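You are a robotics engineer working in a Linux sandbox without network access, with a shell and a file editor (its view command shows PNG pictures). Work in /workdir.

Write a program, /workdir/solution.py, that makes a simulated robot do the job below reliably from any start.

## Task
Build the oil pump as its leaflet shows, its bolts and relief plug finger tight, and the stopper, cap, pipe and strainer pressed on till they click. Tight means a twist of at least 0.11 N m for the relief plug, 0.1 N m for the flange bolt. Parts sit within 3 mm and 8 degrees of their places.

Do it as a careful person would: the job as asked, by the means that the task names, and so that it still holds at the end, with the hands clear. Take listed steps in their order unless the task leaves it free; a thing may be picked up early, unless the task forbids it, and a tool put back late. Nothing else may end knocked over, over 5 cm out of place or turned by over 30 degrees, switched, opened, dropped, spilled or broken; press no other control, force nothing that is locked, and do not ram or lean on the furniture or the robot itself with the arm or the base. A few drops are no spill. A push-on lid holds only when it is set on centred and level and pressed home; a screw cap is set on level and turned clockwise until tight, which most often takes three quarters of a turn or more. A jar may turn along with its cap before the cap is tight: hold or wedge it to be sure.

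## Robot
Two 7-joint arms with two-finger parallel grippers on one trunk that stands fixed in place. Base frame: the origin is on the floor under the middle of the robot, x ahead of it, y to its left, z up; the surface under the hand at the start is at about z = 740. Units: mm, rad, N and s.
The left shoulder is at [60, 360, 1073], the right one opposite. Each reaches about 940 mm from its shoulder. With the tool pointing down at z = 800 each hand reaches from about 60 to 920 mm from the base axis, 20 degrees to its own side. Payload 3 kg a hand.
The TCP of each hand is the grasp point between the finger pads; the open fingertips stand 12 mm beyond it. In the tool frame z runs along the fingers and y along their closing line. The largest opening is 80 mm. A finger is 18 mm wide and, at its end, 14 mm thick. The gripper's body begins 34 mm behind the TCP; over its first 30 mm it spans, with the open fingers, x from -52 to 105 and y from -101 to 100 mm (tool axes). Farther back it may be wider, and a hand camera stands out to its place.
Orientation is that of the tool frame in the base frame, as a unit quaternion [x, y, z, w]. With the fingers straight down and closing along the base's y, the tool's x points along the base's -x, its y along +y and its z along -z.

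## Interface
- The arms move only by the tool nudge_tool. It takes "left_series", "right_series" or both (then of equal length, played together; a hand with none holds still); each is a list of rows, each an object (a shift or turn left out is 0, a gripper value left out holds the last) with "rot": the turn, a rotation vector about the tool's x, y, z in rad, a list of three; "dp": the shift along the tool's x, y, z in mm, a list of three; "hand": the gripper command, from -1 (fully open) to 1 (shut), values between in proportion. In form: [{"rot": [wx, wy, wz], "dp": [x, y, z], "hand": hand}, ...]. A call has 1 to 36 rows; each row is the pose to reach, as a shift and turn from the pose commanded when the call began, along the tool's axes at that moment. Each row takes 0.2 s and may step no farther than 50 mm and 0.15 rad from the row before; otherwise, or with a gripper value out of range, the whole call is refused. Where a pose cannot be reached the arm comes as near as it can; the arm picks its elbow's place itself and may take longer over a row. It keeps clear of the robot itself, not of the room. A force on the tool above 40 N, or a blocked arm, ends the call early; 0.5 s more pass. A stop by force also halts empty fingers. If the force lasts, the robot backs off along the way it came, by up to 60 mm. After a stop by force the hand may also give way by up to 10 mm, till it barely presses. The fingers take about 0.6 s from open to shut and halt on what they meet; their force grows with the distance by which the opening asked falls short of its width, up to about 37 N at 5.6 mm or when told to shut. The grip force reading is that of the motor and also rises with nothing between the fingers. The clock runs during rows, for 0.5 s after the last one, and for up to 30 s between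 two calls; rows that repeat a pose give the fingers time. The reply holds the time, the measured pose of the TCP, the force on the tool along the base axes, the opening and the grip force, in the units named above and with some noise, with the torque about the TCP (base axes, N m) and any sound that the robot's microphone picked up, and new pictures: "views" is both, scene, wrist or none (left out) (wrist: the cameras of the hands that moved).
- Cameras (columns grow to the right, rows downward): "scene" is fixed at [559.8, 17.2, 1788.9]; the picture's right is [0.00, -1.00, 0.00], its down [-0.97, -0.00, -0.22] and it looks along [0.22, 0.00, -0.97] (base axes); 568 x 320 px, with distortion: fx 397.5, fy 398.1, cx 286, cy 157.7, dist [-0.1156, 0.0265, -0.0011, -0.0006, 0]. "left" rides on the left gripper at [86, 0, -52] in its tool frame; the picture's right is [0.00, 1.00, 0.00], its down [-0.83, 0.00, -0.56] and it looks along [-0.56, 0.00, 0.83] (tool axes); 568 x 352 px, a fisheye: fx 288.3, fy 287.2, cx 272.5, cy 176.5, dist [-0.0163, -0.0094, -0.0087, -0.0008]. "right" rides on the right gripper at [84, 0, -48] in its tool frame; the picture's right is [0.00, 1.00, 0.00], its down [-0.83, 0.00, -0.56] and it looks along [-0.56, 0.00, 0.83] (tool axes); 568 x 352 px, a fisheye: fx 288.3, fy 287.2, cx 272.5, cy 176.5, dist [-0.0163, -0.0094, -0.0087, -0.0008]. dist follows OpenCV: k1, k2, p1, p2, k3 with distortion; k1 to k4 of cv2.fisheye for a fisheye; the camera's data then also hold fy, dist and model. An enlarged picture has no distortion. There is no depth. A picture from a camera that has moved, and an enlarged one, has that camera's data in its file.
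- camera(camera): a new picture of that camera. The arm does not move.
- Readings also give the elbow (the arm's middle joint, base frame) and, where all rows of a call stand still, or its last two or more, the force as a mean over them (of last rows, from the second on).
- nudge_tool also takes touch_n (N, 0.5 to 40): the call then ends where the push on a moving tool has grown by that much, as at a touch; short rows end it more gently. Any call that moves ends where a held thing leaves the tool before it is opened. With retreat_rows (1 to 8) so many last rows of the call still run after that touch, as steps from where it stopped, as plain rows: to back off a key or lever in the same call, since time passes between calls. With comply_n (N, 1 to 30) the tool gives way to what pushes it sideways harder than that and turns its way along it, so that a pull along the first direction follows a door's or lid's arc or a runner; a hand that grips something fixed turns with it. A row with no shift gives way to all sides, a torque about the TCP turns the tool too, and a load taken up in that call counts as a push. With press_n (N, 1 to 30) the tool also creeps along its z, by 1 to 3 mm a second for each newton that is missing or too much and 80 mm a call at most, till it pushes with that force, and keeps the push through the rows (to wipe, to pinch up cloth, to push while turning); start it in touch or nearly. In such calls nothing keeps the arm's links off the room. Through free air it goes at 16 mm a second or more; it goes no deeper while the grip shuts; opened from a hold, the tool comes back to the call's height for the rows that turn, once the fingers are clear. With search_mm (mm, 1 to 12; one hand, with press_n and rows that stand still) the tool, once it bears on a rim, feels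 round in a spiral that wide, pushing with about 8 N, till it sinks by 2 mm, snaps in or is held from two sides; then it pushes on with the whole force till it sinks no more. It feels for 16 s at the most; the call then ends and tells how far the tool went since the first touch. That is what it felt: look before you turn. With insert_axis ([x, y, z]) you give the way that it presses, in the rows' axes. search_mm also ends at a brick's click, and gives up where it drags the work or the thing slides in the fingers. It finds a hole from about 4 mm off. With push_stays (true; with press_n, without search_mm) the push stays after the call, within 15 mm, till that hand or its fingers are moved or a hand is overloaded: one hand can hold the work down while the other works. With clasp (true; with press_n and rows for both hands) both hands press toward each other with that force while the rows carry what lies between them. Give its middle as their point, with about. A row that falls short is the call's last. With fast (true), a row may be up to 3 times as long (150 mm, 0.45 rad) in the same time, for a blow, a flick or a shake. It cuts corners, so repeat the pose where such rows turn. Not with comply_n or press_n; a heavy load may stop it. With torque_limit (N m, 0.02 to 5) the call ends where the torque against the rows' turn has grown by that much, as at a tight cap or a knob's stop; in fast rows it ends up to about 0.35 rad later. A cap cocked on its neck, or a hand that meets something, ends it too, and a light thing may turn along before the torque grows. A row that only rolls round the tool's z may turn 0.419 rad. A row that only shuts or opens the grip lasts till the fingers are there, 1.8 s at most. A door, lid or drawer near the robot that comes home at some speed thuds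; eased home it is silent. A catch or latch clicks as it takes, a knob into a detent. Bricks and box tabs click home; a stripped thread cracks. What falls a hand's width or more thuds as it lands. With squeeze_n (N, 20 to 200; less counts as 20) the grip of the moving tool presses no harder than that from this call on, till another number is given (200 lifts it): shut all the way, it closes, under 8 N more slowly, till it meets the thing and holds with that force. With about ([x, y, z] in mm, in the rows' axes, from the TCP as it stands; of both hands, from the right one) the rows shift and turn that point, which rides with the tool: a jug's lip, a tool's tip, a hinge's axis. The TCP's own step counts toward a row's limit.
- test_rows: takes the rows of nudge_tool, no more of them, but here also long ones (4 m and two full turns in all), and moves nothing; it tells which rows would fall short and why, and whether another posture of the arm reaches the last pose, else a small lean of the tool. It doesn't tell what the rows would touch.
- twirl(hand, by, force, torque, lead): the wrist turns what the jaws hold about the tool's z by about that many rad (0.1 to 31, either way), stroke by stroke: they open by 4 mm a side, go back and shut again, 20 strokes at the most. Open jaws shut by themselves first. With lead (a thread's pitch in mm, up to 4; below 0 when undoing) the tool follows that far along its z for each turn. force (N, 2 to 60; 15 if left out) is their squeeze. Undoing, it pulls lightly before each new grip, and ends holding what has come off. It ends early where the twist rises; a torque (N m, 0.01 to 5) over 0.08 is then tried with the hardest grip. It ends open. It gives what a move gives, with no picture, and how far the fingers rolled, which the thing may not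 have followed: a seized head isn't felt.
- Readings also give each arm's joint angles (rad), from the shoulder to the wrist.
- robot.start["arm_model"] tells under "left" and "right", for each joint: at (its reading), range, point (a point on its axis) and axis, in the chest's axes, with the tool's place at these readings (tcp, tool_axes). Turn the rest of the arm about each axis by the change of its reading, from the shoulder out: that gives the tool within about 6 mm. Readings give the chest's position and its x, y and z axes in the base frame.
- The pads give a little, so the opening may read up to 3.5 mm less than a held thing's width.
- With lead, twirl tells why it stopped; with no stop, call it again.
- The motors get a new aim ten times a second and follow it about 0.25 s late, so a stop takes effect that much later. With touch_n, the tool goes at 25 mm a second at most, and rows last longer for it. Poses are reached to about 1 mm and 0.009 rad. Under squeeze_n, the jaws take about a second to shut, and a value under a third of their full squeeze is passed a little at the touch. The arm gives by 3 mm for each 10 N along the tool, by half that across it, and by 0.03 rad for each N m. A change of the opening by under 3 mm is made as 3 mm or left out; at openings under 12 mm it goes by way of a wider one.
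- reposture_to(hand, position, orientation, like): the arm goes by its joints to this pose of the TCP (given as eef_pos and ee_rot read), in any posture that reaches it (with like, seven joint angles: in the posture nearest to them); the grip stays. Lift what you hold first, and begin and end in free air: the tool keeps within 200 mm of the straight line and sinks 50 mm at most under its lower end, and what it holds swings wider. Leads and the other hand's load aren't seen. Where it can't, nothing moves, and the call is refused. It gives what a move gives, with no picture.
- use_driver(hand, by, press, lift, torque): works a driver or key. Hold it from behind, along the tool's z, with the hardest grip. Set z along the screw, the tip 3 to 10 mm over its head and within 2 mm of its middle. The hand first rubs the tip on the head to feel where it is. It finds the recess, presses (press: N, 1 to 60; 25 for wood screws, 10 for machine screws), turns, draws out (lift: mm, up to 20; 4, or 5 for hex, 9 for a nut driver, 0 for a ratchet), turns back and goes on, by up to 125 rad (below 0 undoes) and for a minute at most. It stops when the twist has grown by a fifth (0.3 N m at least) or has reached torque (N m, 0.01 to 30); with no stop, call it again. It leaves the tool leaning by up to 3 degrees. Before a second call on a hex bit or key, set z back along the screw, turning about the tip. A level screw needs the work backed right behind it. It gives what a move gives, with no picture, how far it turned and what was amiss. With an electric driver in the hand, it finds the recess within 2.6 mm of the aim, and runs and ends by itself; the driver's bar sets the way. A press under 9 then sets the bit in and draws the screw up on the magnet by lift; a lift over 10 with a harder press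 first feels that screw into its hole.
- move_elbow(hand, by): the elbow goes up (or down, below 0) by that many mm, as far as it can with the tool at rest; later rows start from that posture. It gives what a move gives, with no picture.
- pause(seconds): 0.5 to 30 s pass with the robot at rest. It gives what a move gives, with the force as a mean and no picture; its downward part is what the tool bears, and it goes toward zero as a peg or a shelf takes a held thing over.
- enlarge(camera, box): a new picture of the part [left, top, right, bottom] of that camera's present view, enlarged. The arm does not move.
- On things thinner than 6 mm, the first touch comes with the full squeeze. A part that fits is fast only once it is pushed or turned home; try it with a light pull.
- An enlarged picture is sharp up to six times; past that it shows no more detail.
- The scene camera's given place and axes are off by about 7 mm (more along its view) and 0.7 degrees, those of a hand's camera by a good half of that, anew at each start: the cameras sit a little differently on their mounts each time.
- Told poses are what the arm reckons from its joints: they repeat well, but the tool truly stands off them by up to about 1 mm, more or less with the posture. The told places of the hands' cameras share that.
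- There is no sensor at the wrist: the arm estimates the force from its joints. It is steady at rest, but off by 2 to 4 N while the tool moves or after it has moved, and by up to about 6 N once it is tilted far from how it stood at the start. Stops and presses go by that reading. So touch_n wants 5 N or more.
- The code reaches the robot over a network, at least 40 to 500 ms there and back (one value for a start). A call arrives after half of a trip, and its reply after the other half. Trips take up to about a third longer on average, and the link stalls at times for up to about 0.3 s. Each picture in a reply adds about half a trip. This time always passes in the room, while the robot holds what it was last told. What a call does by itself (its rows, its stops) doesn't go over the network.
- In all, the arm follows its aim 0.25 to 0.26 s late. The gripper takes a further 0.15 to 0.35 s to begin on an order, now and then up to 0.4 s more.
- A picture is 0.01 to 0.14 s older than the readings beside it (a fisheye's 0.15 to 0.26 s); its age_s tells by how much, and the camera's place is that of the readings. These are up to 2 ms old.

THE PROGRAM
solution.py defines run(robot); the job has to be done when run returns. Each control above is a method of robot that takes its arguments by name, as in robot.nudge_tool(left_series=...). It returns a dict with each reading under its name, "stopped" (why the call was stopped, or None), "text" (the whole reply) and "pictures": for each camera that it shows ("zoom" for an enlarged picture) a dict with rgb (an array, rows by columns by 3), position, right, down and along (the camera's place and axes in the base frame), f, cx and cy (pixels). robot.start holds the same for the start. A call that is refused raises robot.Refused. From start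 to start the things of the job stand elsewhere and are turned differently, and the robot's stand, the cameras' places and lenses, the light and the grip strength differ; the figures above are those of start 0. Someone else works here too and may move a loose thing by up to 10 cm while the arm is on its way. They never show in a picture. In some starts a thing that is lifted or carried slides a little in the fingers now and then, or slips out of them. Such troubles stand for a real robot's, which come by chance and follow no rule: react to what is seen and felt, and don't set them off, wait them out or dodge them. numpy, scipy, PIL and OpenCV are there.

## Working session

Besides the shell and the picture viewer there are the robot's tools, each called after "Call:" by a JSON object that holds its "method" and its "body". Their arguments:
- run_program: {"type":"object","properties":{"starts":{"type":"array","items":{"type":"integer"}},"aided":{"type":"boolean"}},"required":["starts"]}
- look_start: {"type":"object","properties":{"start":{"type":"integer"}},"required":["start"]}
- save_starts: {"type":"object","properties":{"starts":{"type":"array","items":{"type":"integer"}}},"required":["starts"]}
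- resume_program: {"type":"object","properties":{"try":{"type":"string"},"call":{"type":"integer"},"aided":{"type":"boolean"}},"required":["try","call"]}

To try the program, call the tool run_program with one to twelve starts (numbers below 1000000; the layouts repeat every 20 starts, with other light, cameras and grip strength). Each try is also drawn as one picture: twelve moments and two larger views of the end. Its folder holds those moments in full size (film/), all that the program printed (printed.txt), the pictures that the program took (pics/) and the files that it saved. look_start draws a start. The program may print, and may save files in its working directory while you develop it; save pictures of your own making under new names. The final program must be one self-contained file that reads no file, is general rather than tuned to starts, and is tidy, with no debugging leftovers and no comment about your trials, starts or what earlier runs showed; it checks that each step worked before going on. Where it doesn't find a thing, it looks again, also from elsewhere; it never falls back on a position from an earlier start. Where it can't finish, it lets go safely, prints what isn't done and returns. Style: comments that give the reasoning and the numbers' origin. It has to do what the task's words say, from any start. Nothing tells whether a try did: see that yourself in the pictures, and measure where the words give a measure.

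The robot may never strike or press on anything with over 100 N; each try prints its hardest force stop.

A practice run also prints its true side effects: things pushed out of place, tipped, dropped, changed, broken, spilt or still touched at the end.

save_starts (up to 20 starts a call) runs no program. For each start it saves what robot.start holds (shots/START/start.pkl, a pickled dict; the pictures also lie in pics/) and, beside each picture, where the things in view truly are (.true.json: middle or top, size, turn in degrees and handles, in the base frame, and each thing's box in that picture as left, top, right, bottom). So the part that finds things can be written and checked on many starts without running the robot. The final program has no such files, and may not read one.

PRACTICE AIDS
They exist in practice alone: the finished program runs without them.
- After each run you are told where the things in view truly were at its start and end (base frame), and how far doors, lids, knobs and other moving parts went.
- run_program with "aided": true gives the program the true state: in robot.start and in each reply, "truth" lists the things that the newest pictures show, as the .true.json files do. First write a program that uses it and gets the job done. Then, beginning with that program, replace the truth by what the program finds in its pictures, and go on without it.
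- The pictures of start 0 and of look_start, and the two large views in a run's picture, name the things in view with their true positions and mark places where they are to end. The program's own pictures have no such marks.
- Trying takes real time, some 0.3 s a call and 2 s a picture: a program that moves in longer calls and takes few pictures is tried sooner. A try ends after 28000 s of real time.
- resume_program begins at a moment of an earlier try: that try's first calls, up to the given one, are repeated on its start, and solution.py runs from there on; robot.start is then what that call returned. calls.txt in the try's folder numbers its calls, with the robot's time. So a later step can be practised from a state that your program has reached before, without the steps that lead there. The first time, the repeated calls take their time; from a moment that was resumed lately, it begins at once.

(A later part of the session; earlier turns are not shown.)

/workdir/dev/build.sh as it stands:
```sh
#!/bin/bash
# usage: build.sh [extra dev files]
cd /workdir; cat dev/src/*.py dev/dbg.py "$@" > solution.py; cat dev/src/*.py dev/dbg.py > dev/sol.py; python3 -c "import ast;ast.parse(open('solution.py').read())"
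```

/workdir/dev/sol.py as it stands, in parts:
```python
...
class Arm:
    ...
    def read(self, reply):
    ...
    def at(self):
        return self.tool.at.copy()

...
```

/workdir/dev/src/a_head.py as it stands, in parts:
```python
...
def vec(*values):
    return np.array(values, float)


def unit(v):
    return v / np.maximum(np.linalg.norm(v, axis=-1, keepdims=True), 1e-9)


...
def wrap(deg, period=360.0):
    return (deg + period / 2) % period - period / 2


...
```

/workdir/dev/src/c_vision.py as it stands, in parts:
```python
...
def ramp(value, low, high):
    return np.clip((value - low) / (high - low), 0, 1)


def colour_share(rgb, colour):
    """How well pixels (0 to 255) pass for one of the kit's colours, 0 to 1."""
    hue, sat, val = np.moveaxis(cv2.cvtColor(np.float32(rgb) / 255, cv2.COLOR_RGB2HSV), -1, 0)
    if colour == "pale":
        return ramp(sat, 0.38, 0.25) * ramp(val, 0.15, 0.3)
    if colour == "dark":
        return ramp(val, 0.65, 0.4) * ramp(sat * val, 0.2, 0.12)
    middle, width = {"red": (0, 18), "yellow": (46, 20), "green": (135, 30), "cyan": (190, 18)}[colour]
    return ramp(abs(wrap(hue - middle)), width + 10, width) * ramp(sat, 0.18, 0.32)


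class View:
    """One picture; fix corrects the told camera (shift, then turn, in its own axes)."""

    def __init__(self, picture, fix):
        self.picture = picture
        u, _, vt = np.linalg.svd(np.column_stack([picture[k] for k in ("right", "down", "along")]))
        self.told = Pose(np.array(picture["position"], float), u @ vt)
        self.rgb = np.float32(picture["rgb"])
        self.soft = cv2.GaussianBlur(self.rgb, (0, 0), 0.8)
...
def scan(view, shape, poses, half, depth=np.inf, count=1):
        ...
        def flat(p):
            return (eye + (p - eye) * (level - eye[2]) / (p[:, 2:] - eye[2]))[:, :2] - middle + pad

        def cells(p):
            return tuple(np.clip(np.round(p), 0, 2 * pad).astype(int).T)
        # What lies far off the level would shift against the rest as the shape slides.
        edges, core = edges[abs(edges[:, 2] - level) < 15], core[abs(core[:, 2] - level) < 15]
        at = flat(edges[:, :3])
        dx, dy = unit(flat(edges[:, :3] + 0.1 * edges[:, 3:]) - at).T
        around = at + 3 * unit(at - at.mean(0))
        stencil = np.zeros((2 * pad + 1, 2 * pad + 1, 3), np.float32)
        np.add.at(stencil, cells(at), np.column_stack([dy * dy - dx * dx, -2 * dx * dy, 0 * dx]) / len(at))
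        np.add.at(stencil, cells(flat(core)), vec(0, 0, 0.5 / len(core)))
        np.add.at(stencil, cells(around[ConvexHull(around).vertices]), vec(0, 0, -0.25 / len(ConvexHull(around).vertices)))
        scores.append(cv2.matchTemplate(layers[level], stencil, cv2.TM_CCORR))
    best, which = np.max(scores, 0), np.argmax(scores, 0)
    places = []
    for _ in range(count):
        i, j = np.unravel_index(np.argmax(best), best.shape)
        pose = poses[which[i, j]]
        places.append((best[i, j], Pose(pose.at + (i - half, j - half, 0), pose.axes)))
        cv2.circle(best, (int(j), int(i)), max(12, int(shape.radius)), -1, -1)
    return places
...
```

```bash
cd /workdir && python3 - <<'EOF'
p='dev/src/c_vision.py'; s=open(p).read()
a=s.index('    if colour == "dark":'); b=s.index('class View:')
s=s[:a]+'''    if colour == "dark":
        return ramp(val, 0.55, 0.3) * ramp(sat * val, 0.1, 0.06)
    middle, width = {"red": (0, 18), "yellow": (46, 20), "green": (135, 30), "cyan": (190, 18)}[colour]
    least = 0.36 if colour == "green" else 0.18        # the mat is green too, but duller than the spring
    return ramp(abs(wrap(hue - middle)), width + 10, width) * ramp(sat, least, least + 0.14)


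'''+s[b:]
a=s.index("        around = at + 3"); b=s.index("        scores.append(cv2.matchTemplate")
s=s[:a]+'''        doubled = np.column_stack([dy * dy - dx * dx, -2 * dx * dy, 0 * dx])
        # Every direction weighs about the same, or any long straight edge would pass for a lying pin.
        weight = 1 / (len(at) / 20 + (np.maximum(doubled @ doubled.T, 0) ** 2).sum(1))
        around = (at + 3 * unit(at - at.mean(0)))[ConvexHull(at).vertices]
        stencil = np.zeros((2 * pad + 1, 2 * pad + 1, 3), np.float32)
        np.add.at(stencil, cells(at), doubled * weight[:, None] / weight.sum())
        np.add.at(stencil, cells(flat(core)), vec(0, 0, 0.5 / len(core)))
        np.add.at(stencil, cells(around), vec(0, 0, -0.25 / len(around)))
'''+s[b:]
open(p,'w').write(s)
EOF
dev/build.sh; python3 dev/t9.py | cut -c1-150
```

```text
{'long': [105.0, 31.0], 'short': [90.0, 31.0, 129.0], 'dowel': [90.0], 'plunger': [90.0], 'spring': [90.0], 'plug': [93.0, 53.0], 'bolt': [80.0], 'sto
37 dowel 90  0.77/0.32/0.81  0.72/0.29/0.77  0.72/0.17/0.29  0.71/0.22/0.34 *0.65/0.83/0.67 l90>88  0.62/0.18/0.37 1s
37 spring 90  0.64/0.30/0.00 *0.64/0.32/0.71 l90>90  0.59/0.33/0.00  0.56/0.44/0.00  0.50/0.30/0.00  0.47/0.35/0.01 1s
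37 stopper 90 *0.93/0.65/1.00 l90>90  0.71/0.25/0.00  0.66/0.41/0.00  0.62/0.36/0.00  0.61/0.27/0.00  0.46/0.39/0.00 2s
38 long 104  0.67/0.08/0.94 *0.61/0.33/1.00 l105>100  0.59/0.12/0.94  0.57/0.17/0.95  0.57/0.04/0.99  0.55/0.10/0.86 4s
38 plunger 90 *0.87/0.49/0.99 l90>95  0.74/0.10/0.70  0.62/0.12/0.48  0.61/0.33/0.03  0.60/0.20/0.16  0.59/0.19/0.12 1s
38 plug 51 *1.14/0.49/1.00 l53>47  0.88/0.36/0.76  0.65/0.17/0.64  0.56/0.14/0.47  0.52/0.19/0.00  0.50/0.15/0.44 2s
38 bolt 79 *0.83/0.36/0.98 l80>81  0.57/0.30/0.72  0.57/0.22/0.44  0.50/0.25/0.54  0.48/0.16/0.51  0.48/0.16/0.32 1s
39 short 90  0.60/0.11/0.93  0.59/0.13/0.94  0.58/0.11/1.00  0.57/0.17/1.00  0.56/0.13/1.00  0.55/0.43/0.91 4s
39 dowel 90 *0.91/0.68/0.92 l90>88  0.72/0.29/0.60  0.68/0.20/0.34  0.68/0.43/0.18  0.67/0.17/0.54  0.60/0.19/0.45 1s
39 plunger 90 *0.87/0.31/0.98 l90>89  0.57/0.25/0.01  0.52/0.19/0.03  0.50/0.25/0.05  0.48/0.18/0.00  0.48/0.13/0.00 1s
39 bolt 79 *0.81/0.55/0.74 l80>76  0.58/0.21/0.54  0.47/0.08/0.55  0.41/0.27/0.04  0.39/0.27/0.02  0.38/0.20/0.00 1s
40 dowel 90  0.76/0.26/0.82  0.75/0.15/0.65 *0.70/0.75/1.00 l90>80 *0.68/0.72/1.00 l90>80  0.67/0.31/0.28  0.65/0.29/0.78 1s
40 spring 90 *0.70/0.49/0.74 l90>90  0.65/0.32/0.00  0.58/0.29/0.00  0.53/0.52/0.00  0.51/0.28/0.00  0.46/0.21/0.00 1s
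40 stopper 90 *0.99/0.53/1.00 l90>90  0.71/0.26/0.00  0.67/0.43/0.00  0.62/0.34/0.00  0.48/0.15/0.05  0.44/0.31/0.00 2s
41 long 104  0.63/0.17/0.99 *0.60/0.23/0.78 l105>100  0.59/0.09/0.99  0.56/0.08/0.70  0.56/0.12/0.93  0.55/0.19/0.98 4s
41 plunger 90 *0.86/0.70/0.92 l90>91  0.57/0.24/0.00  0.54/0.14/0.00  0.50/0.27/0.01  0.49/0.16/0.00  0.46/0.21/0.00 1s
41 plug 51 *1.01/0.57/0.73 l53>53  0.52/0.16/0.00  0.50/0.29/0.00  0.44/0.09/0.00  0.42/0.16/0.00  0.40/0.14/0.00 2s
41 bolt 79 *0.86/0.46/0.83 l80>78  0.56/0.28/0.55  0.51/0.23/0.51  0.46/0.25/0.54  0.39/0.16/0.65  0.38/0.24/0.00 1s
42 short 127  0.57/0.11/0.95  0.57/0.07/0.83  0.56/0.15/0.97  0.56/0.10/1.00  0.55/0.09/1.00  0.55/0.13/1.00 4s
42 dowel 90 *0.80/0.69/1.00 l90>89  0.74/0.21/0.76  0.69/0.21/0.31  0.68/0.13/0.39  0.66/0.18/0.97  0.63/0.17/0.98 1s
42 plunger 90 *0.88/0.44/1.00 l90>92  0.69/0.26/0.64  0.60/0.16/0.10  0.59/0.28/0.43  0.57/0.22/0.16  0.45/0.37/0.00 1s
42 bolt 79 *0.75/0.45/0.85 l80>77 *0.73/0.25/0.87 l80>94  0.59/0.23/0.37  0.57/0.24/0.65  0.50/0.31/0.38  0.46/0.25/0.25 1s
```

```bash
cd /workdir; ls dev dev/src dev/src_old; wc -l dev/src/*.py dev/src_old/*.py
```

```text
dev:
ba.py
base0.py
build.sh
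cal5.pkl
dbg.py
geo.py
mont.py
pics.py
sol.py
src
src_old
t1.py
t10.py
t2.py
t3.py
t4.py
t5.py
t6.py
t7.py
t8.py
t9.py
tx.py
x_collect.py
x_data.py
x_lib.py
x_mech.py
x_run.py

dev/src:
a_head.py
b_shapes.py
c_vision.py
d_arm.py
e_calib.py

dev/src_old:
a_head.py
b_shapes.py
c_vision.py
d_arm.py
e_calib.py
   66 dev/src/a_head.py
  166 dev/src/b_shapes.py
  180 dev/src/c_vision.py
  152 dev/src/d_arm.py
   56 dev/src/e_calib.py
   61 dev/src_old/a_head.py
  157 dev/src_old/b_shapes.py
  162 dev/src_old/c_vision.py
  152 dev/src_old/d_arm.py
   56 dev/src_old/e_calib.py
 1208 total
```

```bash
cd /workdir; cat dev/src/a_head.py dev/src/b_shapes.py
```

```text
"""Builds the gear oil pump in the leaflet's order.

All lengths are in mm, angles in degrees, forces in N.  The kit's dimensions
were measured on enlarged pictures; where things stand is always taken from
the hand cameras, which are first calibrated on the pump body.
"""
from dataclasses import dataclass, field

import cv2
import numpy as np
from scipy.optimize import least_squares
from scipy.spatial import ConvexHull
from scipy.spatial.transform import Rotation

UP = np.array([0.0, 0.0, 1.0])


class Trouble(Exception):
    """A step went wrong; the message says how."""


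def vec(*values):
    return np.array(values, float)


def unit(v):
    return v / np.maximum(np.linalg.norm(v, axis=-1, keepdims=True), 1e-9)


def about_z(deg):
    return Rotation.from_euler("z", deg, degrees=True).as_matrix()


def about_y(deg):
    return Rotation.from_euler("y", deg, degrees=True).as_matrix()


def wrap(deg, period=360.0):
    return (deg + period / 2) % period - period / 2


@dataclass
class Pose:
    """Where a thing is: the middle of its top, and its axes."""
    at: np.ndarray
    axes: np.ndarray = field(default_factory=lambda: np.eye(3))

    def of(self, points):
        return np.asarray(points, float) @ self.axes.T + self.at

    def local(self, points):
        return (np.asarray(points, float) - self.at) @ self.axes

    def moved(self, step):
        """Shifted by step[:3] and turned by step[3:] (rad) in base axes."""
        return Pose(self.at + step[:3], Rotation.from_rotvec(step[3:]).as_matrix() @ self.axes)

    @property
    def yaw(self):
        return np.degrees(np.arctan2(self.axes[1, 0], self.axes[0, 0]))

    @property
    def lean(self):
        return np.degrees(np.arccos(np.clip(self.axes[2, 2], -1, 1)))


# ------------------------------------------------------------------ shapes
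# A shape is a set of edge points with their directions, in a frame whose
# origin is the middle of the thing's top.

def ring(radius, z, centre=(0, 0)):
    a = np.linspace(0, 2 * np.pi, int(np.clip(5 * radius, 24, 60)), endpoint=False)
    c, s = np.cos(a), np.sin(a)
    return np.column_stack([centre[0] + radius * c, centre[1] + radius * s, z + 0 * a, -s, c, 0 * a])


def line(a, b, spacing=1.5):
    a, b = np.asarray(a, float), np.asarray(b, float)
    n = max(1, int(np.linalg.norm(b - a) / spacing))
    share = (np.arange(n)[:, None] + 0.5) / n
    return np.hstack([a + share * (b - a), np.tile(unit(b - a), (n, 1))])


def loop(corners, z, spacing=1.5):
    pts = [(x, y, z) for x, y in corners]
    return np.vstack([line(a, b, spacing) for a, b in zip(pts, pts[1:] + pts[:1])])


def toothed(count, half_tooth):
    """Outline with one tooth towards -y; half_tooth is (radius, half width), root first."""
    tooth = [(-w, -r) for r, w in half_tooth] + [(w, -r) for r, w in half_tooth[::-1]]
    return np.vstack([np.array(tooth) @ about_z(360 * k / count)[:2, :2].T for k in range(count)])


def hexagon(across_flats):
    """Flats towards +y and -y."""
    a = np.radians(np.arange(0, 360, 60))
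    return across_flats / np.sqrt(3) * np.column_stack([np.cos(a), np.sin(a)])


class Turned:
    """A round part: (radius, z) corners from the top down, with an optional
    bore (rim radius, radius), a prism (outline, top z, bottom z) and the outline of its crown."""

    def __init__(self, profile, colour, bore=None, prism=None, period=None, crown=None):
        self.profile = np.array(profile, float)
        self.colour, self.bore, self.prism, self.period = colour, bore, prism, period
        self.length = -self.profile[-1, 1]
        corners = list(profile)
        edges = [ring(r, z) for r, z in profile if not (prism and prism[2] <= z <= prism[1] + 1)]
        if crown is not None:
            edges.append(loop(crown, 0))
        if bore:
            edges += [ring(bore[0], 0), ring(bore[1], bore[1] - bore[0])]
        if prism:
            outline, top, bottom = prism
            reach = np.linalg.norm(outline, axis=1)
            corners += [(reach.max(), top), (reach.max(), bottom)]
            edges += [loop(outline, top), loop(outline, bottom, 3)]
            edges += [line((*p, top), (*p, bottom), 4) for p in outline[reach > reach.max() - 0.1]]
            rim = loop(outline, 0, 0.2)
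            self.rim = np.arctan2(rim[:, 1], rim[:, 0]), np.hypot(rim[:, 0], rim[:, 1])
        self.corners = np.array(corners, float)
        self.radius = self.corners[:, 0].max()
        self.fixed = np.vstack(edges)
        depths = np.arange(0.5, self.length, 3)
        radii = np.interp(depths, -self.profile[:, 1], self.profile[:, 0])
        self.skin = np.vstack([self.fixed] + [ring(r, -d)[::2] for r, d in zip(radii, depths)])[:, :3]
        # Points within the material, where the pictures should show its colour.
        self.core = np.vstack([ring((r + (bore[1] if bore else 0)) / 2, -d)[::3, :3] for r, d in zip(radii, depths)])

    def leans(self):
        """The angles from upright at which it can lie on a flat: sides of its hull that are under its middle."""
        points = np.vstack([self.corners, self.corners * (-1, 1)])
        hull, found = ConvexHull(points), []
        for ends, (nx, nz, _) in zip(hull.simplices, hull.equations):
            along = (points[ends] - (0, -self.length / 2)) @ (-nz, nx)
            if nx > 0.1 and np.ptp(along) > 6 and along.min() < 4 and along.max() > -4:
                found.append(np.degrees(np.arctan2(nx, -nz)))
        return found

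    def holds(self, p):
        """Whether points lie more than 0.15 mm inside the material."""
        r, z = np.hypot(p[..., 0], p[..., 1]) + 0.15, p[..., 2]
        inside = (r < np.interp(-z, -self.profile[:, 1], self.profile[:, 0])) & (z < -0.15) & (z > 0.15 - self.length)
        if self.prism:
            rim = np.interp(np.arctan2(p[..., 1], p[..., 0]), *self.rim, period=2 * np.pi)
            inside |= (r < rim) & (z < self.prism[1] - 0.15) & (z > self.prism[2] + 0.15)
        if self.bore:
            inside &= r - 0.3 > np.maximum(self.bore[1], self.bore[0] + z)
        return inside

    def edges(self, eye):
        """The corners and the flanks' outlines that can be seen from eye."""
        found = [self.fixed]
        for (r, z0), (r1, z1) in zip(self.profile, self.profile[1:]):
            if r == r1 and z0 - z1 > 2 and np.hypot(*eye[:2]) > r:
                side = np.arccos(r / np.hypot(*eye[:2]))
                for a in np.arctan2(eye[1], eye[0]) + vec(-side, side):
                    x, y = r * np.cos(a), r * np.sin(a)
                    found.append(line((x, y, z0), (x, y, z1), max(0.8, (z0 - z1) / 20)))
        e = np.vstack(found)
        sight = e[:, None, :3] + unit(eye - e[:, :3])[:, None] * np.geomspace(0.5, 70, 22)[:, None]
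        return e[~self.holds(sight).any(1)]


class Plate:
    """The body's top, the gasket or the cover: one outline, different holes."""
    radius = 66
    _quarter = [(33, 59.5), (38, 57), (41.4, 51.5), (51.4, 4)]
    _half = _quarter + [(x, -y) for x, y in _quarter[::-1]]
    outline = _half + [(-x, y) for x, y in _half[::-1]]

    def __init__(self, colour, length, holes, period=180, face_z=0.0, hole_drop=0.0, lobes=0.0, raised=()):
        self.colour, self.length, self.period = colour, length, period
        edges = [loop(self.outline, face_z, 3), *raised] + [ring(r, face_z - hole_drop, c) for c, r in holes]
        for y in (-GEAR_OFFSET, GEAR_OFFSET) if lobes else ():
            lobe = ring(lobes, face_z, (0, y))
            edges.append(lobe[lobe[:, 1] * y > 0])
        self.fixed = np.vstack(edges)
        self.core = np.array([(x, y, face_z) for x in (-35, -28, 28, 35) for y in (-36, -28, -20, 20, 28, 36)], float)
        self.skin = np.vstack([self.fixed[:, :3], self.core, loop(self.outline, -length, 6)[:, :3]])

    def leans(self):
        return []

    def edges(self, eye):
        return self.fixed


# The pump's frame: origin in the middle of the body's top, y from the relief
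# tower towards the long gear, x towards the outlet.
GEAR_OFFSET = 18
BOLT_HOLES = [(-30, 48), (30, -48), (30, 48), (-30, -48)]     # crosswise, as a flange is tightened
DOWEL_HOLES = [(0, -51), (0, 51)]
OUTLET, INLET, TOWER = (38, 0), (-38, 0), (0, -96)
TABLE_Z = 740                                                 # given with the job
MAT, TRAY, RAILS, TOWER_TOP = -50, -36, -42, 20.5               # levels in the pump's frame


def plate_holes(bolt, dowel, port=None):
    return ([(c, bolt) for c in BOLT_HOLES] + [(c, dowel) for c in DOWEL_HOLES]
            + [(c, port) for c in (OUTLET, INLET) if port])


GEAR_TEETH = toothed(9, [(12.6, 1.7), (17.8, 2.3), (21.4, 0.8)])
BOSS = [(12 * np.cos(a), 12 * np.sin(a) + np.sign(np.sin(a)) * GEAR_OFFSET)
        for a in np.radians(np.r_[0.1:180:22.47, 180.1:360:22.47])]
BODY = Plate("pale", 40, plate_holes(4.2, 4.1, 7.95), hole_drop=0.5, lobes=22.7)
TOWER_SHAPE = Turned([(13.4, 0), (14, -0.6), (14, -14)], "pale", bore=(8.4, 7.2))
GASKET = Plate("cyan", 2, plate_holes(4.7, 4.3, 7.9), lobes=22)
COVER = Plate("pale", 26, plate_holes(4.5, 4.2), period=360, face_z=-14,
              raised=[loop(BOSS, 0), ring(6.3, 0, (0, GEAR_OFFSET)), ring(5.9, -11, OUTLET), ring(7.9, -11, INLET)])
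LONG_GEAR = Turned([(5, 0), (6, -1), (6, -91), (5, -92)], "pale", prism=(GEAR_TEETH, -60, -82), period=40)
SHORT_GEAR = Turned([(5, 0), (6, -1), (6, -51), (5, -52)], "pale", prism=(GEAR_TEETH, -20, -42), period=40)
DOWEL = Turned([(3, 0), (4, -1), (4, -20), (3, -21)], "dark")
PLUNGER = Turned([(5.9, 0), (7, -1.1), (7, -21), (6, -22)], "yellow")
SPRING = Turned([(5.6, 0), (6.1, -0.7), (6.1, -22.3), (5.6, -23)], "green", bore=(4.4, 4.2))
PLUG = Turned([(8.8, 0), (8.8, -11), (11.5, -12), (11.5, -14), (7, -14.1), (7, -20)], "yellow",
              prism=(hexagon(19), -0.6, -11), period=60, crown=hexagon(17.8))
BOLT = Turned([(5.9, 0), (5.9, -8.8), (8.5, -9.4), (8.5, -11), (4, -11.1), (4, -36)], "yellow",
              prism=(hexagon(13), -0.6, -8.8), period=60, crown=hexagon(11.8))
STOPPER = Turned([(7.9, 0), (9, -1.1), (9, -12), (5.8, -12.1), (5.8, -19)], "red")
COLLAR = Turned([(10.4, 0), (11, -0.6), (11, -10)], "yellow", bore=(7.2, 6.2))
SPROCKET = Turned([(18, 0), (18, -11)], "dark", bore=(7.1, 6.2),
                  prism=(toothed(18, [(18.2, 1.8), (21.7, 0.7)]), 0, -11), period=20)
CAP = Turned([(9, 0), (10, -1), (10, -3), (10, -14)], "yellow")
PIPE = Turned([(6.6, 0), (7.7, -1.1), (7.7, -57), (10.5, -57.1), (10.5, -59.5), (7.7, -59.6), (7.7, -68)],
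              "pale", bore=(5.3, 5.2))
STRAINER = Turned([(21.4, 0), (22.4, -1), (22.4, -8), (22.4, -11), (11, -11.1), (11, -23)], "pale")
```

```bash
cd /workdir; cat dev/src/c_vision.py
```

```text
# ------------------------------------------------------------------ vision

def ramp(value, low, high):
    return np.clip((value - low) / (high - low), 0, 1)


def colour_share(rgb, colour):
    """How well pixels (0 to 255) pass for one of the kit's colours, 0 to 1."""
    hue, sat, val = np.moveaxis(cv2.cvtColor(np.float32(rgb) / 255, cv2.COLOR_RGB2HSV), -1, 0)
    if colour == "pale":
        return ramp(sat, 0.38, 0.25) * ramp(val, 0.15, 0.3)
    if colour == "dark":
        return ramp(val, 0.55, 0.3) * ramp(sat * val, 0.1, 0.06)
    middle, width = {"red": (0, 18), "yellow": (46, 20), "green": (135, 30), "cyan": (190, 18)}[colour]
    least = 0.36 if colour == "green" else 0.18        # the mat is green too, but duller than the spring
    return ramp(abs(wrap(hue - middle)), width + 10, width) * ramp(sat, least, least + 0.14)


class View:
    """One picture; fix corrects the told camera (shift, then turn, in its own axes)."""

    def __init__(self, picture, fix):
        self.picture = picture
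        u, _, vt = np.linalg.svd(np.column_stack([picture[k] for k in ("right", "down", "along")]))
        self.told = Pose(np.array(picture["position"], float), u @ vt)
        self.rgb = np.float32(picture["rgb"])
        self.soft = cv2.GaussianBlur(self.rgb, (0, 0), 0.8)
        self.correct(fix)

    def correct(self, fix):
        self.camera = Pose(self.told.of(fix[:3]), self.told.axes @ Rotation.from_rotvec(fix[3:]).as_matrix())
        return self

    def pixels(self, points):
        return lens(self.picture, self.camera.local(points))

    def shows(self, px, margin=1):
        return ((px > margin) & (px < np.array(self.rgb.shape[1::-1]) - 1 - margin)).all(-1)

    def sample(self, px, image=None):
        px = np.float32(px)
        return cv2.remap(self.soft if image is None else image, px[..., 0], px[..., 1],
                         cv2.INTER_LINEAR, borderMode=cv2.BORDER_REPLICATE)

    def per_mm(self, point):
        return self.picture["f"] / np.linalg.norm(point - self.camera.at)

    def layers(self, corner, size, z, colour):
        """The picture laid onto a level square, one pixel a mm, rows along x: edge directions
        (as doubled angles, so that light on dark counts like dark on light) and the colour's share."""
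        x, y = np.meshgrid(corner[0] + np.arange(size), corner[1] + np.arange(size), indexing="ij")
        px = self.pixels(np.stack([x, y, np.full(x.shape, z)], -1))
        blur = 0.35 * self.per_mm(vec(x.mean(), y.mean(), z))
        plan = self.sample(px, cv2.GaussianBlur(self.rgb, (0, 0), blur))
        gx, gy = np.gradient(plan, axis=(0, 1))
        xx, yy, xy = (cv2.GaussianBlur(g.sum(2), (0, 0), 0.7) for g in (gx * gx, gy * gy, gx * gy))
        strength = xx + yy + 150            # slopes under 12 grey levels a mm count for little
        layers = np.dstack([(xx - yy) / strength, 2 * xy / strength, colour_share(plan, colour)])
        return np.float32(layers * self.shows(px)[..., None])

    def seek_edges(self, edges, reach):
        """Looks across each edge point (base frame) for the nearest strong change of colour.
        Gives where it lies, the direction of the search and whether there is one."""
        px = self.pixels(edges[:, :3])
        if not len(px):
            return px, px, np.zeros(0, bool)
        along = unit(self.pixels(edges[:, :3] + 0.1 * edges[:, 3:]) - px)
        across = along[:, ::-1] * (-1, 1)
        steps = np.arange(-reach - 1, reach + 1.1, 0.5)
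        track = px[:, None] + steps[:, None] * across[:, None]
        strips = [self.sample(track + k * along[:, None]) for k in (-1, 0, 1)]
        mean = sum(strips) / 3
        slope = np.linalg.norm(mean[:, 2:] - mean[:, :-2], axis=2)
        sideways = np.linalg.norm(strips[2] - strips[0], axis=2)[:, 2:-2] / 2
        a, b, c, steps = slope[:, :-2], slope[:, 1:-1], slope[:, 2:], steps[2:-2]
        # An edge is a peak of the slope, above the grain, that runs within 30 degrees of the model's.
        peak = (b >= a) & (b >= c) & (b > 4) & (sideways < 0.6 * b)
        row, k = np.arange(len(px)), np.argmax(peak * b * np.exp(-1.5 * (steps / reach) ** 2), 1)
        a, b, c = a[row, k], b[row, k], c[row, k]
        offset = steps[k] + 0.25 * (a - c) / np.minimum(a - 2 * b + c, -1e-3)
        found = peak[row, k] & self.shows(px, reach)
        return px + (offset * found)[:, None] * across, across, found


def lens(picture, local):
    """Pixels of points in the camera's axes, for a fisheye or an enlarged picture."""
    if picture.get("model") == "fisheye":
        r = np.maximum(np.hypot(local[..., 0], local[..., 1]), 1e-6)
        angle = np.minimum(np.arctan2(r, local[..., 2]), 1.3)
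        scale = angle * np.polyval([*picture["dist"][3::-1], 1], angle ** 2) / r
    else:
        scale = 1 / np.maximum(local[..., 2], 1)
    focal = vec(picture["f"], picture.get("fy", picture["f"]))
    return local[..., :2] * scale[..., None] * focal + (picture["cx"], picture["cy"])


def visible(view, shape, pose, depth):
    """The shape's edges in the base frame, down to depth below its top."""
    e = shape.edges(pose.local(view.camera.at))
    e = e[e[:, 2] > -depth - 0.3]
    return np.hstack([pose.of(e[:, :3]), e[:, 3:] @ pose.axes.T])


def scan(view, shape, poses, half, depth=np.inf, count=1):
    """Slides the shape, as it looks in each of the poses, up to half (mm) either way on the level.
    Gives the best places as (score, pose)."""
    eye, middle = view.camera.at, np.round(np.mean([p.at[:2] for p in poses], 0))
    pad = int(max(shape.radius, shape.length * 0.7)) + 16
    layers, scores = {}, []
    for pose in poses:
        edges, core = visible(view, shape, pose, depth), pose.of(shape.core[shape.core[:, 2] > -depth])
        level = 2 * round(np.median(edges[:, 2]) / 2)
        if level not in layers:
            layers[level] = view.layers(middle - half - pad, 2 * (half + pad) + 1, level, shape.colour)

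        def flat(p):
            return (eye + (p - eye) * (level - eye[2]) / (p[:, 2:] - eye[2]))[:, :2] - middle + pad

        def cells(p):
            return tuple(np.clip(np.round(p), 0, 2 * pad).astype(int).T)
        # What lies far off the level would shift against the rest as the shape slides.
        edges, core = edges[abs(edges[:, 2] - level) < 15], core[abs(core[:, 2] - level) < 15]
        at = flat(edges[:, :3])
        dx, dy = unit(flat(edges[:, :3] + 0.1 * edges[:, 3:]) - at).T
        doubled = np.column_stack([dy * dy - dx * dx, -2 * dx * dy, 0 * dx])
        # Every direction weighs about the same, or any long straight edge would pass for a lying pin.
        weight = 1 / (len(at) / 20 + (np.maximum(doubled @ doubled.T, 0) ** 2).sum(1))
        around = (at + 3 * unit(at - at.mean(0)))[ConvexHull(at).vertices]
        stencil = np.zeros((2 * pad + 1, 2 * pad + 1, 3), np.float32)
        np.add.at(stencil, cells(at), doubled * weight[:, None] / weight.sum())
        np.add.at(stencil, cells(flat(core)), vec(0, 0, 0.5 / len(core)))
        np.add.at(stencil, cells(around), vec(0, 0, -0.25 / len(around)))
        scores.append(cv2.matchTemplate(layers[level], stencil, cv2.TM_CCORR))
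    best, which = np.max(scores, 0), np.argmax(scores, 0)
    places = []
    for _ in range(count):
        i, j = np.unravel_index(np.argmax(best), best.shape)
        pose = poses[which[i, j]]
        places.append((best[i, j], Pose(pose.at + (i - half, j - half, 0), pose.axes)))
        cv2.circle(best, (int(j), int(i)), max(12, int(shape.radius)), -1, -1)
    return places


def fit(views, shape, pose, free, depth=np.inf, reaches=(2.0, 1.2, 0.7, 0.4)):
    """Moves the shape onto the edges of the pictures.  free lists the coordinates that may
    change (0 to 2 shifts, 3 to 5 turns); reaches are the search widths in mm.
    Gives the share of the shape's edges that the pictures bear out, and the pose."""
    basis = np.diag([1, 1, 1, *[1 / shape.radius] * 3])[list(free)]
    for reach in reaches:
        pairs = []
        for view in views:
            e = visible(view, shape, pose, depth)
            seen, across, found = view.seek_edges(e, max(1.5, reach * view.per_mm(pose.at)))
            pairs.append((view, pose.local(e[found, :3]), seen[found], across[found]))

        def misses(x):
            now = pose.moved(x @ basis)
            return np.concatenate([((v.pixels(now.of(p)) - seen) * across).sum(1) / v.per_mm(pose.at)
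                                   for v, p, seen, across in pairs] + [0.05 * x])
        pose = pose.moved(least_squares(misses, np.zeros(len(basis)), loss="cauchy", f_scale=reach / 3,
                                        max_nfev=12).x @ basis)
    return support(views, shape, pose, depth), pose


def support(views, shape, pose, depth=np.inf):
    """Share of the edges that lie within 0.3 mm (0.7 pixels at least) of one in the pictures."""
    hits = []
    for view in views:
        e = visible(view, shape, pose, depth)
        near = max(0.7, 0.3 * view.per_mm(pose.at))
        seen, _, found = view.seek_edges(e, near + 1)
        hits.append(found & (np.linalg.norm(seen - view.pixels(e[:, :3]), axis=1) < near))
    hits = np.concatenate(hits)
    return hits.mean() if len(hits) else 0.0


def tint(view, shape, pose, depth=np.inf):
    """How much of the shape's inside has its colour in the picture."""
    px = view.pixels(pose.of(shape.core[shape.core[:, 2] > -depth]))
    return (colour_share(view.sample(px[None]), shape.colour) * view.shows(px)).mean()
```

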